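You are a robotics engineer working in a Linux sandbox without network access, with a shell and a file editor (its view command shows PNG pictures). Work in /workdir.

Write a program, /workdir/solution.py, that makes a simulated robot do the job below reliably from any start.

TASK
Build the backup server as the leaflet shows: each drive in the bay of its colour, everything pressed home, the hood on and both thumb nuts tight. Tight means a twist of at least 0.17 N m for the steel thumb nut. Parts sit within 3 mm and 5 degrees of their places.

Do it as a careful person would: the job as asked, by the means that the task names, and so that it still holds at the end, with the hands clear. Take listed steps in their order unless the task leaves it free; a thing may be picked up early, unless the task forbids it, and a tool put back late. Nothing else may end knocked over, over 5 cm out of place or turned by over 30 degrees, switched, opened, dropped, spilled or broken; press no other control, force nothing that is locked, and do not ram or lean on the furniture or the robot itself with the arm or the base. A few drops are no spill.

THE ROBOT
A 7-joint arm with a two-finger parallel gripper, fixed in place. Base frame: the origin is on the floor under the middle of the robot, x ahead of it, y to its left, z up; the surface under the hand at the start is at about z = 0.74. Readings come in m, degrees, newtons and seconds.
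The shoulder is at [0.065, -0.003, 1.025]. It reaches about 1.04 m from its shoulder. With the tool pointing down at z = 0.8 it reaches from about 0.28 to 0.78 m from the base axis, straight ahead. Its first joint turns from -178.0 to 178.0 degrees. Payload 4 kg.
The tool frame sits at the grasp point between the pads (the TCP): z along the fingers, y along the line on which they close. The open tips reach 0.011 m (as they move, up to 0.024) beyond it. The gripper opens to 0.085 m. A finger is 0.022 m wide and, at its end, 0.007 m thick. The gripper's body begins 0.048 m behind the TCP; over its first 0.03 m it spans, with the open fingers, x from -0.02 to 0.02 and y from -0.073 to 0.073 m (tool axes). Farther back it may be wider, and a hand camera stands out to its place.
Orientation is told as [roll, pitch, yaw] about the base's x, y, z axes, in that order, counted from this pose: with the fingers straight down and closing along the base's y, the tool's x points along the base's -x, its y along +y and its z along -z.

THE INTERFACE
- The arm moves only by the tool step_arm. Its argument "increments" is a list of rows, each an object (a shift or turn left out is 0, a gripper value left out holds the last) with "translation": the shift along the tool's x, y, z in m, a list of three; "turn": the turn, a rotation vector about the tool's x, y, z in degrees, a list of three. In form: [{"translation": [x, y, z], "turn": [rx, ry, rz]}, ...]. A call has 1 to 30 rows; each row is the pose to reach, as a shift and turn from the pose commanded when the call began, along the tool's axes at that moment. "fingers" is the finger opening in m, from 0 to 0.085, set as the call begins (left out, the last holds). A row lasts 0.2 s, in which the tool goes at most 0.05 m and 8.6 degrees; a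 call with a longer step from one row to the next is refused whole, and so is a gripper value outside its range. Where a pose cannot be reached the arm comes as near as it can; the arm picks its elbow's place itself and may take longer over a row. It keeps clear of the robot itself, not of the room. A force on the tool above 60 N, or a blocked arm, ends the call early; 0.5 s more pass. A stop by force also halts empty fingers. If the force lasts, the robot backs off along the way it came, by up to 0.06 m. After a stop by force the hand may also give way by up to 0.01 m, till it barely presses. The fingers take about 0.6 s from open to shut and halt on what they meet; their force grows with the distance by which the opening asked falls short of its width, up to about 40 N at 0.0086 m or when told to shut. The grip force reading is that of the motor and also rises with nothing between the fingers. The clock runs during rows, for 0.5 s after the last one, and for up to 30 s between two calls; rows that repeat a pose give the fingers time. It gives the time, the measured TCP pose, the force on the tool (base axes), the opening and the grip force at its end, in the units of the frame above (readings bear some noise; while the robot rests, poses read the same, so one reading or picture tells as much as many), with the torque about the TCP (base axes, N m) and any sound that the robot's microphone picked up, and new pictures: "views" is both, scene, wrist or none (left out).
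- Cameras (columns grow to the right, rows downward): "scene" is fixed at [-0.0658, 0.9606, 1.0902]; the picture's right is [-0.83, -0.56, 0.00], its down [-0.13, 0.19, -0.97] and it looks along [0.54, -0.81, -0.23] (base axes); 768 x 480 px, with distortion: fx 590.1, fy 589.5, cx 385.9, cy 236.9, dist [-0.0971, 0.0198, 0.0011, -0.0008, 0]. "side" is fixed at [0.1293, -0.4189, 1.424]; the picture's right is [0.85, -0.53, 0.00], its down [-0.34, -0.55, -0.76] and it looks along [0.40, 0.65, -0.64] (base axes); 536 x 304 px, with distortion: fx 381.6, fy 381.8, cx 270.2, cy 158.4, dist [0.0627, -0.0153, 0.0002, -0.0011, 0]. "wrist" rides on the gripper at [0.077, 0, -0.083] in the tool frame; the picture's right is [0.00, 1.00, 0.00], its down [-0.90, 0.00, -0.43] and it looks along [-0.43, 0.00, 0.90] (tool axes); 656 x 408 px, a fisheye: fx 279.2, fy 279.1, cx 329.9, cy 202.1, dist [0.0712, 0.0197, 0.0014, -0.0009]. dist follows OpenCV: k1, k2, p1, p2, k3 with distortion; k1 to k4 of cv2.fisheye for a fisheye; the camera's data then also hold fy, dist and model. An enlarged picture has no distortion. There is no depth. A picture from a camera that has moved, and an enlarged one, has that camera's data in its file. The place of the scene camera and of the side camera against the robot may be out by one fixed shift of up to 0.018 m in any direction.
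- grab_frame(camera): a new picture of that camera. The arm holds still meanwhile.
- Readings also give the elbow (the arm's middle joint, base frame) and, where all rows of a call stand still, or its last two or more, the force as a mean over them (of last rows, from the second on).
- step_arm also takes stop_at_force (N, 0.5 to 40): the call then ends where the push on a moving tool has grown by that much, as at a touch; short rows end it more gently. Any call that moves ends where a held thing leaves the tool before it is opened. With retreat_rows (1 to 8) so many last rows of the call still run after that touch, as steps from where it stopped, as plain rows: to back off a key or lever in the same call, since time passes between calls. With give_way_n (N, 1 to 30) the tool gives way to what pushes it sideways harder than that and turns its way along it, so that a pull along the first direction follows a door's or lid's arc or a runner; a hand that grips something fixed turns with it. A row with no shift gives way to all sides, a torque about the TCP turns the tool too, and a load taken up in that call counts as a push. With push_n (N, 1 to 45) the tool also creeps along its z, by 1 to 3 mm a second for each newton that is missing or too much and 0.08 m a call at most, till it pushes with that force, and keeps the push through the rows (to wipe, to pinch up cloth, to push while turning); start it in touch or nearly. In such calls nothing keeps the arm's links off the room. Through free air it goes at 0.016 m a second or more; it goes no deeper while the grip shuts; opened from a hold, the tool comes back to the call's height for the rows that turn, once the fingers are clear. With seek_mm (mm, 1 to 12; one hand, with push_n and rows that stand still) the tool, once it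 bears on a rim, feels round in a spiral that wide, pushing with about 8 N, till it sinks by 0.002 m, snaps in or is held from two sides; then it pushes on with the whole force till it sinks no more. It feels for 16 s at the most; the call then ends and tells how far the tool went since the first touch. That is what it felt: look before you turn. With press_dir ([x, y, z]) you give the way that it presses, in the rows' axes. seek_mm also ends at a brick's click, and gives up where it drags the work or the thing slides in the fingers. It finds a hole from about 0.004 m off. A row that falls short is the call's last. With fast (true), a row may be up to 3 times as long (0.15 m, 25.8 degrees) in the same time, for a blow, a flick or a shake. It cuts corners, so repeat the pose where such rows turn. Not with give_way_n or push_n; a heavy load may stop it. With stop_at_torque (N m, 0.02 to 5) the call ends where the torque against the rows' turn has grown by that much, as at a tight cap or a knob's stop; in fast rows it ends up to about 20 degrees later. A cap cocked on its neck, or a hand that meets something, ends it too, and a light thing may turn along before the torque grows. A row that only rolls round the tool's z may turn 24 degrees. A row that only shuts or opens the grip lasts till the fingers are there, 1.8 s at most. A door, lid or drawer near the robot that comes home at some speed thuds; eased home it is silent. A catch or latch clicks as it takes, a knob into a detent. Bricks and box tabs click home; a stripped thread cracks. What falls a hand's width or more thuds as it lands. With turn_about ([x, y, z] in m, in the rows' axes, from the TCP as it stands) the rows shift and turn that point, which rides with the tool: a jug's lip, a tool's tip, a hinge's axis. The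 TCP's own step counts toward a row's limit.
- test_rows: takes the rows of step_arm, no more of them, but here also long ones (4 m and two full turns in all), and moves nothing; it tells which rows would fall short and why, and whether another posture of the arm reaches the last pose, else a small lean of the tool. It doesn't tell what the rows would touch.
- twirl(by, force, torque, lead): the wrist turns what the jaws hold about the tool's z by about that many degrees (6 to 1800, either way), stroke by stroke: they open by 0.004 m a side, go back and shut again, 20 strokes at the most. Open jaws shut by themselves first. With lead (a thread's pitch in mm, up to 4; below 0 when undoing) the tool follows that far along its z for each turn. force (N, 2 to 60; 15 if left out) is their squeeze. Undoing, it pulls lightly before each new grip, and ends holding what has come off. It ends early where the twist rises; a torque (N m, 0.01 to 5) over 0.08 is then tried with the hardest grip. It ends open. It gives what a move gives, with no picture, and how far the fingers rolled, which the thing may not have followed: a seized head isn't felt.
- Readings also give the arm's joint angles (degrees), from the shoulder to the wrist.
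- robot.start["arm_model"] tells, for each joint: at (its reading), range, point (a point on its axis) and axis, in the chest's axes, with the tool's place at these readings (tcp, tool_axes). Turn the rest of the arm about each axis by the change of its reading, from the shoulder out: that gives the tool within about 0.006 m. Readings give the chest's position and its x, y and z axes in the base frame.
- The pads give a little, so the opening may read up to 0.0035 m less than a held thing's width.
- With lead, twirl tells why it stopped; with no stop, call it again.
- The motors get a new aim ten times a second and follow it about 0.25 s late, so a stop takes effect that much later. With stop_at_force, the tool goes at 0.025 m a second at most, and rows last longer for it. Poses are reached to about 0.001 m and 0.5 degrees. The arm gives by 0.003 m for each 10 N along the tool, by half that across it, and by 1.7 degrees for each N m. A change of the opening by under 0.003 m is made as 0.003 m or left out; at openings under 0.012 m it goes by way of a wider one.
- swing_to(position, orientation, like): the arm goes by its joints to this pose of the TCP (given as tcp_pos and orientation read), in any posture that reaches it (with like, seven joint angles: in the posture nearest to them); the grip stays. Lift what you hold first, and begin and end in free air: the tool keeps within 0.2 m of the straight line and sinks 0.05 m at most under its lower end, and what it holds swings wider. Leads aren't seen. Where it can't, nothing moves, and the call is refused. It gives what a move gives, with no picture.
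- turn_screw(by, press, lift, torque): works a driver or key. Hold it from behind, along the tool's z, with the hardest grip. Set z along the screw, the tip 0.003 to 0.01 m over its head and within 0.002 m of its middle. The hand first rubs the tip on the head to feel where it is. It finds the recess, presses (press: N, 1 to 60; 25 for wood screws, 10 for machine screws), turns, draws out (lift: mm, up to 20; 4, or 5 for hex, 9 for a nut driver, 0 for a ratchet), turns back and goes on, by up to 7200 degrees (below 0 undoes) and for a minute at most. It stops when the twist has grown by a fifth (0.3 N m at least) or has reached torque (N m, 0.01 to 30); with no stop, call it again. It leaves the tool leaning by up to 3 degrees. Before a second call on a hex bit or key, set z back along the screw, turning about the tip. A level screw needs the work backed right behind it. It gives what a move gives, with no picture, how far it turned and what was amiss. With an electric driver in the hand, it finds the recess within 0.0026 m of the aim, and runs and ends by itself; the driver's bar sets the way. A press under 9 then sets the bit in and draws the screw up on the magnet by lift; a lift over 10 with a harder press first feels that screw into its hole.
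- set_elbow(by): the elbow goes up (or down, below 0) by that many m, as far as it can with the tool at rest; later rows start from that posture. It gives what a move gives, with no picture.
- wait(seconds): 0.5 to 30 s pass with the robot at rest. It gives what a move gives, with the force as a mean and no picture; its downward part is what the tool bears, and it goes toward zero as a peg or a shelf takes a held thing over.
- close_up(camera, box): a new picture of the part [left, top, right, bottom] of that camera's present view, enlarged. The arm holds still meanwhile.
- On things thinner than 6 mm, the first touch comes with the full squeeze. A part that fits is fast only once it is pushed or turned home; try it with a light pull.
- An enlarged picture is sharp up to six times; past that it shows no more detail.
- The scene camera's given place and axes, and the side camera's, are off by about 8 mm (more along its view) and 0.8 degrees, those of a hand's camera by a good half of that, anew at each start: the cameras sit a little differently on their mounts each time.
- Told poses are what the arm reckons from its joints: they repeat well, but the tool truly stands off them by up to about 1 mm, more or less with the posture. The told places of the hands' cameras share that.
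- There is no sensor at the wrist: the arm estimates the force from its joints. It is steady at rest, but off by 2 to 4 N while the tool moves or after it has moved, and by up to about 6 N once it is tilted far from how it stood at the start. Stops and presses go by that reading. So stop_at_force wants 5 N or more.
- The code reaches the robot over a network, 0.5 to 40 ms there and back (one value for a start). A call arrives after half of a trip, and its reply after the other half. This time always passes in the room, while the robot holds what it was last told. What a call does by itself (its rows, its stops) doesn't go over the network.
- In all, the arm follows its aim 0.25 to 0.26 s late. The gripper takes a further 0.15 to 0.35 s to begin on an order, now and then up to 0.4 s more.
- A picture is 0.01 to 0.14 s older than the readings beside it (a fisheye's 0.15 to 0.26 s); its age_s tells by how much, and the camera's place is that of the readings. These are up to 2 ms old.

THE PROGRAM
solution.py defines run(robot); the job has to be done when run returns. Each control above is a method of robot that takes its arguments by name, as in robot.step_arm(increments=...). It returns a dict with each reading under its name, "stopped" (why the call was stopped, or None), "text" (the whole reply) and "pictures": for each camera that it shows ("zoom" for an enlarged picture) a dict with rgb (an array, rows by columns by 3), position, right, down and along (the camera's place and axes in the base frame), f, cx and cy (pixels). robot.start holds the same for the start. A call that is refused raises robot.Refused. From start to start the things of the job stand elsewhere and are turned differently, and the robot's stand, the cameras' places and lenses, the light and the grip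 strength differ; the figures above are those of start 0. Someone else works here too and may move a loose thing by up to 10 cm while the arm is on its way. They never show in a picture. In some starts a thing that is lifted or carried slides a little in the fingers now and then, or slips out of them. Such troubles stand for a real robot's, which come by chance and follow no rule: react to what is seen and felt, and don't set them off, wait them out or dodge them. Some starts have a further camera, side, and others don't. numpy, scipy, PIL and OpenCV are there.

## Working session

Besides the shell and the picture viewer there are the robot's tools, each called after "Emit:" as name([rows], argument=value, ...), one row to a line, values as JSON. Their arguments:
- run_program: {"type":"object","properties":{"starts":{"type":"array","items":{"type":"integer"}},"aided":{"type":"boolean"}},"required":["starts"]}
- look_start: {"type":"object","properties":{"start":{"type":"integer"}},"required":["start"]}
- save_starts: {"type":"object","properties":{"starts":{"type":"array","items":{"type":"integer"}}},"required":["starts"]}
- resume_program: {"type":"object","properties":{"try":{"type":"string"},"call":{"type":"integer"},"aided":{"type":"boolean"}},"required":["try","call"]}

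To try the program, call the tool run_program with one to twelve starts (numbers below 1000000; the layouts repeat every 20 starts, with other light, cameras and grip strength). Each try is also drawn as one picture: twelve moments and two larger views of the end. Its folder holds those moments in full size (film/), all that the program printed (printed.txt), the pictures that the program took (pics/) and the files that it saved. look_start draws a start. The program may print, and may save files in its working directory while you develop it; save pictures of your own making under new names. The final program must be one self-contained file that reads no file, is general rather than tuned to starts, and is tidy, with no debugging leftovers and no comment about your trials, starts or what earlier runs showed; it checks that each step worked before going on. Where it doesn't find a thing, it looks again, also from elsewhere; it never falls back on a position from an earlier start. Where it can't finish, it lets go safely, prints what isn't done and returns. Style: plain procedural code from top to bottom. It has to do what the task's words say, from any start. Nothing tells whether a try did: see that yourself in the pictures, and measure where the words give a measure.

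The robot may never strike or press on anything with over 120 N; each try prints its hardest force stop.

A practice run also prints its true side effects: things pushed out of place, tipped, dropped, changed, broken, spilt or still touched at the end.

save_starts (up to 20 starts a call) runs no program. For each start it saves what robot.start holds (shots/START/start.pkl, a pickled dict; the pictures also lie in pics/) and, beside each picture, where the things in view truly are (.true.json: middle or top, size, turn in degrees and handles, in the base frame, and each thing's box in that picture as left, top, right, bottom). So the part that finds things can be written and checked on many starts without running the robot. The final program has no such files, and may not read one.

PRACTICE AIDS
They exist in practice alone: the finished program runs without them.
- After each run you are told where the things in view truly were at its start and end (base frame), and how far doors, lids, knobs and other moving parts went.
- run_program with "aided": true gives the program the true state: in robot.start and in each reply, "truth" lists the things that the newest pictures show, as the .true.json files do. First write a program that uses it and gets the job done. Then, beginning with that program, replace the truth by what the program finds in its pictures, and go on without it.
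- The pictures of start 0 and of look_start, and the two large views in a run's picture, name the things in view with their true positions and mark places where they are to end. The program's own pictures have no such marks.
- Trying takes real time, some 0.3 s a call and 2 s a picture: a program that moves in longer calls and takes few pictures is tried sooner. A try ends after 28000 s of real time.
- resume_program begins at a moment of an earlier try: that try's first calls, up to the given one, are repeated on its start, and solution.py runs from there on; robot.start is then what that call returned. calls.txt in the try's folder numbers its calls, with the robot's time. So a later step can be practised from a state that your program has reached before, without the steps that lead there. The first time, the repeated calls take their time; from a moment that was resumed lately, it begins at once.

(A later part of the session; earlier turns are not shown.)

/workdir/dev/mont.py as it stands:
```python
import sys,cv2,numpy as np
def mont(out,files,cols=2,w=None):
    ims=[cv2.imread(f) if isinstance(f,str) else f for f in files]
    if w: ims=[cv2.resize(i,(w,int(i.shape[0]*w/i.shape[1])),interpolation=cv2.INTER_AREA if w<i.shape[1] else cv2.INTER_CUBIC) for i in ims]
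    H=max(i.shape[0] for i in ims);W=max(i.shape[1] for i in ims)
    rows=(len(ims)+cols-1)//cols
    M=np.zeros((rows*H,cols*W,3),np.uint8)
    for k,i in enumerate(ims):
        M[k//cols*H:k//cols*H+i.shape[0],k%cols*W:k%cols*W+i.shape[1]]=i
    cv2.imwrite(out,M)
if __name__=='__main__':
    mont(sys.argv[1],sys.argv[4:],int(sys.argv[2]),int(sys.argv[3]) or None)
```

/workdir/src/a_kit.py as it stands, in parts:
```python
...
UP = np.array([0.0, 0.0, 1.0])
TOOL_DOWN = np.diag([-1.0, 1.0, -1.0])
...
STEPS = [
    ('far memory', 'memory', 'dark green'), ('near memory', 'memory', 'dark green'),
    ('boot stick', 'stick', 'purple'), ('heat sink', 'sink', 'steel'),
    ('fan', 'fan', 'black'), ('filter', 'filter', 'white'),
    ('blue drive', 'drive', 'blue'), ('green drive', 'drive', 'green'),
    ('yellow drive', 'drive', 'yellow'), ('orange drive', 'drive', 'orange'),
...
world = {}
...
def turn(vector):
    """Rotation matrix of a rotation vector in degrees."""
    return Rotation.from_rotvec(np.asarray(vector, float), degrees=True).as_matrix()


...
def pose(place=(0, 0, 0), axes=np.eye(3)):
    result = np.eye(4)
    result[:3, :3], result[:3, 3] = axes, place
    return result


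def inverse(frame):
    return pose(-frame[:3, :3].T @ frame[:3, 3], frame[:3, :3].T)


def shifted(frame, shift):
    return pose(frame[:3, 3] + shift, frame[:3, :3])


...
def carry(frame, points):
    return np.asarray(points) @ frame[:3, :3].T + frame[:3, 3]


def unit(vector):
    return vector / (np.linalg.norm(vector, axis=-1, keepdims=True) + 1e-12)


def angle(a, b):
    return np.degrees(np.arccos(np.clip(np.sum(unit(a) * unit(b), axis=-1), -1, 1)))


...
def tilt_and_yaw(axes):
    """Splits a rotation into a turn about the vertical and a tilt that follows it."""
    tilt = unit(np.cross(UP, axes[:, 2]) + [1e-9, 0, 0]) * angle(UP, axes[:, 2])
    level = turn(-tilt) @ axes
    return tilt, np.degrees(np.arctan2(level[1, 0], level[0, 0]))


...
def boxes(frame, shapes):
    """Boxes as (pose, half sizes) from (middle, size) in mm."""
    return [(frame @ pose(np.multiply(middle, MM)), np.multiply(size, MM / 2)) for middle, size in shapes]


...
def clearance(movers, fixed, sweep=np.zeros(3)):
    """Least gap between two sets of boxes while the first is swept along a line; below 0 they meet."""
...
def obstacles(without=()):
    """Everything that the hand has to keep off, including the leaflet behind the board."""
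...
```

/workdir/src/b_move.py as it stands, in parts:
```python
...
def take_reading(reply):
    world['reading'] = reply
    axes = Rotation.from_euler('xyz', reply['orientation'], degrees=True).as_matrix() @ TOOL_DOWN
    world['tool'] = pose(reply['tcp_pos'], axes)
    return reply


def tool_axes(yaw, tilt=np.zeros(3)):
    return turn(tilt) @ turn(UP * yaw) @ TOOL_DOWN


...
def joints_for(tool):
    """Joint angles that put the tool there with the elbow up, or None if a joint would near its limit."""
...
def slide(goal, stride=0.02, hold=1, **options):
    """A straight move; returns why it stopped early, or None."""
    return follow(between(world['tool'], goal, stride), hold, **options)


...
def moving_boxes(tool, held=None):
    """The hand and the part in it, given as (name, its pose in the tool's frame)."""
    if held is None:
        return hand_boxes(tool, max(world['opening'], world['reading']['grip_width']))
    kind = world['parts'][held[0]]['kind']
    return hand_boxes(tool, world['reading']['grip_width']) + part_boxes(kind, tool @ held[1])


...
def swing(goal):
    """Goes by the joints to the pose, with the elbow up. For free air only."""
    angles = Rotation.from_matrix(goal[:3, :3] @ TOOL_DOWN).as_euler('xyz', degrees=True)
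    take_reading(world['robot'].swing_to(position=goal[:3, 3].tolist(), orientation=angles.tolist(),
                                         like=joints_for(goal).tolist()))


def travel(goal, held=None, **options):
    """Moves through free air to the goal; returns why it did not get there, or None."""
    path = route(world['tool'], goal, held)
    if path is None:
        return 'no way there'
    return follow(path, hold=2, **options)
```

```bash
cd /workdir && cat > src/c_look.py <<'EOF'


# ---------------------------------------------------------------- taking pictures

def camera_of(picture):
    return pose(picture['position'], np.column_stack([picture['right'], picture['down'], picture['along']]))


def snapshot(target, radius):
    """An enlarged hand-camera picture of the ball round the target, from where the arm stands."""
    lens = world['lens']
    ray = carry(inverse(world['tool'] @ world['mount']), target)
    off_axis = np.radians(angle(ray, UP))
    bent = off_axis * (1 + np.dot(lens['dist'], off_axis ** np.array([2, 4, 6, 8])))
    middle = unit(ray[:2]) * bent * lens['f'] + [lens['cx'], lens['cy']]
    height, width = lens['rgb'].shape[:2]
    half = int(np.clip(1.03 * lens['f'] * np.arctan(radius / np.linalg.norm(ray)), 55, height / 2 - 2))
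    x, y = np.clip(middle, half, [width - half - 1, height - half - 1]).astype(int).tolist()
    picture = world['robot'].close_up(camera='wrist', box=[x - half, y - half, x + half, y + half])['pictures']['zoom']
    return {'told': camera_of(picture), 'f': picture['f'], 'middle': np.array([picture['cx'], picture['cy']]),
            'rgb': picture['rgb'], 'tool': world['tool'], 'opening': world['reading']['grip_width']}


def viewpoints(target, radius, slant, distance, yaw):
    """Tool poses from which the camera sees the target, the most suitable first."""
    mount = world['mount']
    level = turn([0, np.degrees(np.arctan2(-mount[0, 2], mount[2, 2])), 0])
    now = tilt_and_yaw(world['tool'][:3, :3] @ TOOL_DOWN)[1]
    spare = 38 - np.degrees(np.arctan(radius / distance))
    steps = (0, -0.2, 0.2, -0.45, 0.45, -0.8, 0.8)
    options = []
    for dx, dy, farther, spin, aside in itertools.product(steps, steps, (1, 1.2, 1.5), range(-150, 181, 30), (0, 12, 22)):
        if aside == 0 or aside < spare:
            cost = 4 * np.hypot(dx, dy) + 3 * farther + abs(spin) / (200 if yaw is None else 40) - aside / 60
            options.append((cost, dx, dy, farther, spin, aside))
    for _, dx, dy, farther, spin, aside in sorted(options):
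        back = unit(np.array([slant[0] + dx, slant[1] + dy, 1]))
        axes = tool_axes((now if yaw is None else yaw) + spin, unit(np.cross(UP, back)) * angle(UP, back))
        axes = axes @ level @ turn([0, aside, 0])
        yield pose(target + back * distance * farther - axes @ mount[:3, 3], axes)


def look(target, radius, slant=(0, 0), distance=0.24, yaw=None):
    """Goes to where the camera sees the target from about that side and returns a list with the view."""
    fixed, tries = obstacles(), 0
    for tool in viewpoints(np.asarray(target, float), radius, slant, distance, yaw):
        if joints_for(tool) is None or clearance(moving_boxes(tool), fixed) < 0.03:
            continue
        if travel(tool, stop_at_force=None) is None:
            return [snapshot(target, radius)]
        tries += 1
        if tries == 4:
            break
    return []


def wake_up(robot):
    """Reads the arm's model, lifts the hand and brings the elbow up."""
    start = take_reading(robot.start)
    arm = start['arm_model']
    points = np.array(arm['point'] + [arm['tcp']]) + start['chest position']
    shoulder = np.append(points[0, :2], points[1, 2])
    links = [np.linalg.norm(a - b) for a, b in ((points[3], shoulder), (points[5], points[3]), (points[7], points[5]))]
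    world.update(robot=robot, shoulder=shoulder, links=links, reach=links[0] + links[1] - 0.018, opening=0.085,
                 lens=start['pictures']['wrist'], mount_error=np.zeros(6), base=None, board=None, holders=[],
                 mount=inverse(world['tool']) @ camera_of(start['pictures']['wrist']),
                 parts={name: dict(kind=kind, colour=colour, pose=None, home=False) for name, kind, colour in STEPS})
    slide(shifted(world['tool'], UP * max(1.15 - world['tool'][2, 3], 0)), stride=0.04, fingers=0.085)
    swing(pose((0.45, 0.15, 1.15), tool_axes(190)))
EOF
sed -i 's/travel(tool, stop_at_force=None)/travel(tool)/' src/c_look.py
cat > src/y_shim.py <<'EOF'


# ---- development shim
import builtins, pickle, time, traceback, sys
_log = open('log.txt', 'a')
_t0 = time.time()
DEV = dict(calls=0, truth={}, views=[], last=None)
def log(*a):
    builtins.print('[%d %.0fs]' % (DEV['calls'], time.time() - _t0), *a, file=_log, flush=True)
def print(*a):
    log('PRINT', *a); builtins.print(*a)
_KNOWN = ('clock','tcp_pos','orientation','contact_force','torque','grip_width','gripper_force','joint angles','elbow','chest','joints allow','mean force','stopped','stops so')
class Spy:
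    def __init__(self, robot):
        self._r = robot; self.Refused = robot.Refused; self.start = robot.start
        DEV['truth0'] = robot.start.get('truth')
    def __getattr__(self, name):
        f = getattr(self._r, name)
        def call(**kw):
            r = f(**kw); DEV['calls'] += 1
            if r.get('truth') is not None and (r.get('pictures') or name == 'close_up'): DEV['last'] = r['truth']
            if 'tcp_pos' in r and name != 'close_up':
                o = {k: (np.round(v, 4).tolist() if k != 'increments' else len(v)) for k, v in kw.items() if k not in ('like', 'position', 'orientation', 'press_dir', 'views')}
                log('  ', name[:5], o, 't', r['clock'], r['tcp_pos'], r['orientation'], 'F', r['contact_force'], 'w', r['grip_width'], 'J', np.round(r['joint angles']).astype(int).tolist(),
                    (r['stopped'] or '')[:80], [l[:160] for l in r['text'].split('\n') if l and not l.startswith(_KNOWN)] or '')
            return r
        return call
_snapshot = snapshot
def snapshot(*a, **k):
    v = _snapshot(*a, **k)
    v['call'] = DEV['calls']; v['truth'] = DEV['last']
    fr = sys._getframe(1); tag = []
    while fr and len(tag) < 4:
        tag.append(fr.f_code.co_name); fr = fr.f_back
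    DEV['views'].append(dict({k: x for k, x in v.items() if k != 'rgb'}, tag=tag, args=a, state={k: world[k] for k in ('base', 'board', 'holders', 'mount_error')}, parts={n: dict(p) for n, p in world['parts'].items()}))
    pickle.dump(dict(views=DEV['views'], truth0=DEV['truth0'], mount=world['mount']), open('views.pkl', 'wb'))
    log('   PIC', tag)
    return v
_run = run
def run(robot):
    try:
        _run(Spy(robot))
    except Exception:
        log(traceback.format_exc()); raise
    log('END')
EOF
cat > src/x_survey.py <<'EOF'

def run(robot):
    wake_up(robot)
    look((0.55, 0.2, 0.78), 0.36, distance=0.45, yaw=190)
    t = [t for t in DEV['last'] if t['name'] == 'server base'][0]
    world['base'] = pose((*t['centre'][:2], 0.748))
    world['board'] = shifted(world['base'], (-0.05, 0, 0))
    world['holders'] = boxes(world['board'], [((0, 0, 85), (450, 1000, 170))])
    for k, y in enumerate(np.linspace(-0.4, 0.4, 6)):
        look(carry(world['board'], (0, y, 0)), 0.25, slant=(0.2 * (-1) ** k, -0.25 * y), distance=0.39, yaw=190)
    middle = carry(world['base'], (0, 0, 0.045))
    for slant, yaw in (((0, 0.4), 290), ((0, 0), 250), ((0.3, 0), 190), ((-0.3, 0), 190), ((0, -0.4), 110), ((-0.3, -0.1), 60)):
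        look(middle, 0.125, slant, 0.28, yaw)
EOF
cat src/a_kit.py src/b_move.py src/c_look.py src/x_survey.py src/y_shim.py > solution.py
```

```text
(no output)
```

Emit:
run_program(starts=[9,1], aided=true)

```text
start 9: the program ran to its end; ended at 42 s after 28 calls; force stops 0; side effects: none; picture: runs/016_start9/film.png
truly, at the start (base frame, m): cooling fan middle [0.583, 0.172, 0.778], turned -163.0 degrees; dust filter middle [0.6, 0.015, 0.785], turned -90.0 degrees; clear server hood middle [0.74, 0.61, 0.825], turned -175.0 degrees; memory module middle [0.585, 0.5, 0.763], turned -90.0 degrees; memory module middle [0.535, 0.5, 0.763], turned -90.0 degrees; heat sink middle [0.57, 0.61, 0.764], turned -90.0 degrees; boot stick middle [0.6, -0.055, 0.77], turned -90.0 degrees; red disk drive middle [0.745, 0.053, 0.798], turned -90.0 degrees; orange disk drive middle [0.745, -0.088, 0.798], turned -90.0 degrees; yellow disk drive middle [0.745, -0.041, 0.798], turned -90.0 degrees; green disk drive middle [0.745, 0.1, 0.798], turned -90.0 degrees; blue disk drive middle [0.745, 0.006, 0.798], turned -90.0 degrees; steel thumb nut middle [0.52, 0.292, 0.755], turned 51.0 degrees; steel thumb nut middle [0.65, 0.051, 0.755], turned -36.0 degrees
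truly, at the end (base frame, m): cooling fan middle [0.583, 0.172, 0.778], turned -163.0 degrees; dust filter middle [0.6, 0.015, 0.785], turned -90.0 degrees; clear server hood middle [0.74, 0.61, 0.825], turned -175.0 degrees; memory module middle [0.585, 0.5, 0.763], turned -90.0 degrees; memory module middle [0.535, 0.5, 0.763], turned -90.0 degrees; heat sink middle [0.57, 0.61, 0.764], turned -90.0 degrees; boot stick middle [0.6, -0.055, 0.77], turned -90.0 degrees; red disk drive middle [0.745, 0.053, 0.798], turned -90.0 degrees; orange disk drive middle [0.745, -0.088, 0.798], turned -90.0 degrees; yellow disk drive middle [0.745, -0.041, 0.798], turned -90.0 degrees; green disk drive middle [0.745, 0.1, 0.798], turned -90.0 degrees; blue disk drive middle [0.745, 0.006, 0.798], turned -90.0 degrees; steel thumb nut middle [0.52, 0.292, 0.755], turned 51.0 degrees; steel thumb nut middle [0.65, 0.051, 0.755], turned -36.0 degrees; server base middle [0.71, 0.28, 0.823], turned -90.0 degrees; blue work board middle [0.66, 0.28, 0.753], turned -90.0 degrees

start 1: the program ran to its end; ended at 45 s after 28 calls; force stops 0; side effects: none; picture: runs/016_start1/film.png
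truly, at the start (base frame, m): cooling fan middle [0.564, -0.086, 0.778], turned -34.0 degrees; dust filter middle [0.5, -0.135, 0.785], turned -90.0 degrees; clear server hood middle [0.63, 0.413, 0.825], turned -90.0 degrees; memory module middle [0.485, 0.35, 0.763], turned -90.0 degrees; memory module middle [0.435, 0.35, 0.763], turned -90.0 degrees; heat sink middle [0.506, 0.464, 0.764], turned -64.0 degrees; boot stick middle [0.5, -0.205, 0.77], turned -90.0 degrees; red disk drive middle [0.645, -0.097, 0.798], turned -90.0 degrees; orange disk drive middle [0.645, -0.238, 0.798], turned -90.0 degrees; yellow disk drive middle [0.645, -0.191, 0.798], turned -90.0 degrees; green disk drive middle [0.645, -0.05, 0.798], turned -90.0 degrees; blue disk drive middle [0.645, -0.144, 0.798], turned -90.0 degrees; steel thumb nut middle [0.384, 0.11, 0.749], turned -41.0 degrees; steel thumb nut middle [0.442, 0.035, 0.755], turned 100.0 degrees; blue work board middle [0.56, 0.13, 0.753], turned -90.0 degrees; server base middle [0.61, 0.13, 0.823], turned -90.0 degrees
truly, at the end (base frame, m): cooling fan middle [0.564, -0.086, 0.778], turned -34.0 degrees; dust filter middle [0.5, -0.135, 0.785], turned -90.0 degrees; clear server hood middle [0.63, 0.413, 0.825], turned -90.0 degrees; memory module middle [0.485, 0.35, 0.763], turned -90.0 degrees; memory module middle [0.435, 0.35, 0.763], turned -90.0 degrees; heat sink middle [0.506, 0.464, 0.764], turned -64.0 degrees; boot stick middle [0.5, -0.205, 0.77], turned -90.0 degrees; red disk drive middle [0.645, -0.097, 0.798], turned -90.0 degrees; orange disk drive middle [0.645, -0.238, 0.798], turned -90.0 degrees; yellow disk drive middle [0.645, -0.191, 0.798], turned -90.0 degrees; green disk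 drive middle [0.645, -0.05, 0.798], turned -90.0 degrees; blue disk drive middle [0.645, -0.144, 0.798], turned -90.0 degrees; steel thumb nut middle [0.384, 0.11, 0.749], turned -41.0 degrees; steel thumb nut middle [0.442, 0.035, 0.755], turned 100.0 degrees; server base middle [0.61, 0.13, 0.823], turned -90.0 degrees; blue work board middle [0.56, 0.13, 0.753], turned -90.0 degrees
```

```bash
cd /workdir; ls runs | tail -2; cat runs/016*/log.txt | cut -c1-260; ls runs/016*/pics
```

```text
016_start1
016_start9
[1 1s]    step_ {'increments': 4, 'fingers': 0.085} t 1.4 [0.4553, -0.0639, 1.1503] [0.0, -0.1, 0.1] F [-1.0, -1.0, 0.6] w 0.0851 J [121, -40, 77, 76, 42, 110, 148]  
[2 7s]    swing {} t 10.1 [0.4503, 0.1501, 1.1492] [0.1, 0.0, -170.1] F [-0.5, 0.5, 0.3] w 0.0851 J [21, 14, 0, 71, 0, 95, -11]  
[3 9s]    step_ {'increments': 6} t 11.8 [0.5163, 0.1943, 1.1227] [0.0, 25.3, -169.7] F [-1.4, 0.2, 1.5] w 0.0851 J [26, 8, -2, 90, 9, 59, -20]  
[4 10s]    PIC ['look', 'run', 'run', '<module>']
[5 12s]    step_ {'increments': 14} t 15.1 [0.5813, -0.2486, 1.0296] [3.7, 13.6, -168.9] F [-1.2, 0.4, -0.7] w 0.0851 J [-22, 28, 12, 74, -13, 66, 46]  
[6 13s]    PIC ['look', 'run', 'run', '<module>']
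[7 15s]    step_ {'increments': 7} t 17.1 [0.4719, -0.0995, 1.0185] [6.3, 35.7, -166.8] F [-0.9, 0.3, -0.9] w 0.0851 J [-22, -1, 4, 125, -36, 28, 65]  
[8 15s]    PIC ['look', 'run', 'run', '<module>']
[9 17s]    step_ {'increments': 7} t 19.4 [0.5828, 0.0489, 1.0303] [-0.8, 14.1, -170.5] F [-2.7, 1.1, 0.5] w 0.0851 J [8, 21, 5, 86, -5, 60, 8]  
[10 18s]    PIC ['look', 'run', 'run', '<module>']
[11 19s]    step_ {'increments': 7} t 21.7 [0.4719, 0.198, 1.0192] [1.1, 36.6, -169.3] F [-1.0, 0.9, -0.2] w 0.0851 J [47, 3, 11, 121, 35, 27, -53]  
[12 20s]    PIC ['look', 'run', 'run', '<module>']
[13 22s]    step_ {'increments': 7} t 23.8 [0.5825, 0.347, 1.0301] [-5.5, 14.9, -172.0] F [-1.8, 0.6, -0.4] w 0.0851 J [35, 33, 2, 65, 0, 65, -25]  
[14 23s]    PIC ['look', 'run', 'run', '<module>']
[15 24s]    step_ {'increments': 7} t 25.7 [0.4722, 0.4969, 1.0165] [-4.5, 37.6, -172.2] F [-1.1, 0.0, -1.5] w 0.0851 J [73, 31, 17, 83, 26, 42, -67]  
[16 25s]    PIC ['look', 'run', 'run', '<module>']
[17 28s]    step_ {'increments': 21} t 30.5 [0.6134, 0.2029, 1.003] [-7.7, 16.9, -73.6] F [0.0, -0.6, 1.6] w 0.0851 J [3, 51, -27, 41, 4, 97, 86]  
[18 29s]    PIC ['look', 'run', 'run', '<module>']
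[19 31s]    step_ {'increments': 10} t 33.0 [0.5989, 0.0983, 0.9661] [0.1, 25.3, -110.0] F [-0.6, 1.4, 2.3] w 0.0851 J [-19, 33, -26, 86, -11, 54, 74]  
[20 32s]    PIC ['look', 'run', 'run', '<module>']
[21 34s]    step_ {'increments': 13} t 36.2 [0.6277, 0.1241, 0.9673] [-2.9, 8.8, -170.8] F [-2.1, -0.5, 0.8] w 0.0851 J [11, 34, 0, 75, -3, 62, 0]  
[22 35s]    PIC ['look', 'run', 'run', '<module>']
[23 37s]    step_ {'increments': 12} t 39.2 [0.5362, 0.1333, 1.0036] [-9.4, 53.0, 153.2] F [-2.5, -0.1, -1.2] w 0.0851 J [96, 33, 81, 127, 33, 4, -85]  
[24 38s]    PIC ['look', 'run', 'run', '<module>']
[25 40s]    step_ {'increments': 14} t 42.6 [0.6063, 0.0571, 1.0035] [-7.6, 16.4, 106.6] F [-1.5, 0.3, 1.3] w 0.0851 J [41, 32, 44, 81, -8, 63, -73]  
[26 41s]    PIC ['look', 'run', 'run', '<module>']
[27 43s]    step_ {'increments': 11} t 45.3 [0.5503, 0.1179, 1.0085] [-13.1, 23.8, 53.4] F [-3.0, -3.7, 0.3] w 0.0851 J [53, 46, 58, 66, -11, 90, -127]  
[28 44s]    PIC ['look', 'run', 'run', '<module>']
[28 44s] END
[1 1s]    step_ {'increments': 3, 'fingers': 0.085} t 1.2 [0.2251, 0.4001, 1.1507] [0.0, 0.0, 0.0] F [-1.0, -2.3, -1.0] w 0.0851 J [65, 17, -3, 68, 1, 96, 112]  
[2 6s]    swing {} t 8.1 [0.4504, 0.1503, 1.1499] [-0.1, 0.1, -170.0] F [-0.3, -2.0, 0.7] w 0.0851 J [21, 14, 0, 71, 0, 95, -11]  
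[3 7s]    step_ {'increments': 6} t 9.8 [0.5166, 0.194, 1.1216] [0.0, 25.3, -170.1] F [-0.9, -1.7, 0.0] w 0.0851 J [26, 8, -2, 90, 9, 59, -21]  
[4 8s]    PIC ['look', 'run', 'run', '<module>']
[5 10s]    step_ {'increments': 11} t 12.6 [0.6839, -0.0989, 1.0314] [3.8, 13.8, -168.9] F [-2.2, -0.2, 0.6] w 0.0851 J [-7, 35, 5, 62, -5, 69, 23]  
[6 11s]    PIC ['look', 'run', 'run', '<module>']
[7 13s]    step_ {'increments': 7} t 14.6 [0.572, 0.0505, 1.0181] [6.6, 35.8, -166.2] F [0.3, -0.7, 2.2] w 0.0851 J [12, 9, 6, 114, 4, 20, 1]  
[8 14s]    PIC ['look', 'run', 'run', '<module>']
[9 15s]    step_ {'increments': 7} t 16.7 [0.6832, 0.1995, 1.0311] [-0.9, 14.4, -170.5] F [-0.4, -3.6, 0.2] w 0.0851 J [21, 39, 6, 55, -3, 72, -7]  
[10 16s]    PIC ['look', 'run', 'run', '<module>']
[11 17s]    step_ {'increments': 7} t 18.9 [0.572, 0.3489, 1.0188] [0.7, 36.5, -169.5] F [-0.7, -3.0, 1.2] w 0.0851 J [56, 25, 19, 92, 20, 34, -45]  
[12 18s]    PIC ['look', 'run', 'run', '<module>']
[13 19s]    step_ {'increments': 6} t 20.8 [0.6285, 0.4968, 1.0292] [-3.2, 26.3, -171.6] F [-0.5, -0.1, -1.4] w 0.0851 J [49, 49, 9, 40, 6, 68, -37]  
[14 20s]    PIC ['look', 'run', 'run', '<module>']
[15 22s]    step_ {'increments': 8} t 23.0 [0.5799, 0.6309, 1.016] [3.5, 38.1, -137.8] F [-1.4, -2.5, -1.5] w 0.0851 J [56, 50, 4, 47, 12, 47, -19]  
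[16 23s]    PIC ['look', 'run', 'run', '<module>']
[17 25s]    step_ {'increments': 15} t 26.6 [0.686, 0.2823, 0.9661] [6.6, 11.3, -68.4] F [-1.2, 0.7, 2.4] w 0.0851 J [12, 55, -25, 38, 10, 82, 85]  
[18 26s]    PIC ['look', 'run', 'run', '<module>']
[19 28s]    step_ {'increments': 9} t 29.0 [0.6986, 0.248, 0.9655] [0.2, 25.7, -109.6] F [-1.2, 0.8, -0.5] w 0.0851 J [1, 48, -24, 58, -3, 62, 56]  
[20 29s]    PIC ['look', 'run', 'run', '<module>']
[21 31s]    step_ {'increments': 13} t 32.2 [0.7278, 0.2744, 0.9669] [-2.7, 9.1, -170.7] F [-1.0, -0.2, 0.1] w 0.0851 J [22, 58, 0, 27, 0, 85, -13]  
[22 32s]    PIC ['look', 'run', 'run', '<module>']
[23 34s]    step_ {'increments': 8} t 35.0 [0.6365, 0.2786, 1.0041] [4.8, 53.7, -166.7] F [0.6, -3.2, 0.3] w 0.0851 J [71, 32, 50, 109, 24, -1, -51]  
[24 35s]    PIC ['look', 'run', 'run', '<module>']
[25 38s]    step_ {'increments': 19} t 39.4 [0.7058, 0.2057, 1.0044] [-7.7, 17.1, 106.5] F [0.0, -1.5, -0.6] w 0.0851 J [34, 53, 31, 37, -7, 86, -89]  
[26 39s]    PIC ['look', 'run', 'run', '<module>']
[27 40s]    step_ {'increments': 8} t 41.6 [0.6463, 0.2692, 1.0069] [-19.2, 29.9, 79.1] F [0.9, -1.8, -0.2] w 0.0851 J [49, 60, 42, 31, 0, 98, -121]  
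[28 41s]    PIC ['look', 'run', 'run', '<module>']
[28 41s] END
runs/016_start1/pics:
000_scene.json
000_scene.png
000_side.json
000_side.png
000_wrist.json
000_wrist.png
005_zoom.json
005_zoom.png
008_zoom.json
008_zoom.png
010_zoom.json
010_zoom.png
012_zoom.json
012_zoom.png
015_zoom.json
015_zoom.png
017_zoom.json
017_zoom.png
019_zoom.json
019_zoom.png
022_zoom.json
022_zoom.png
024_zoom.json
024_zoom.png
027_zoom.json
027_zoom.png
029_zoom.json
029_zoom.png
032_zoom.json
032_zoom.png
034_zoom.json
034_zoom.png

runs/016_start9/pics:
000_scene.json
000_scene.png
000_side.json
000_side.png
000_wrist.json
000_wrist.png
005_zoom.json
005_zoom.png
007_zoom.json
007_zoom.png
010_zoom.json
010_zoom.png
012_zoom.json
012_zoom.png
014_zoom.json
014_zoom.png
017_zoom.json
017_zoom.png
019_zoom.json
019_zoom.png
022_zoom.json
022_zoom.png
024_zoom.json
024_zoom.png
027_zoom.json
027_zoom.png
029_zoom.json
029_zoom.png
032_zoom.json
032_zoom.png
034_zoom.json
034_zoom.png
```

```bash
cd /workdir; python3 dev/mont.py v/a.png 5 390 $(ls runs/016_start9/pics/*zoom.png) $(ls runs/016_start1/pics/*zoom.png | head -7)
```

```text
(no output)
```

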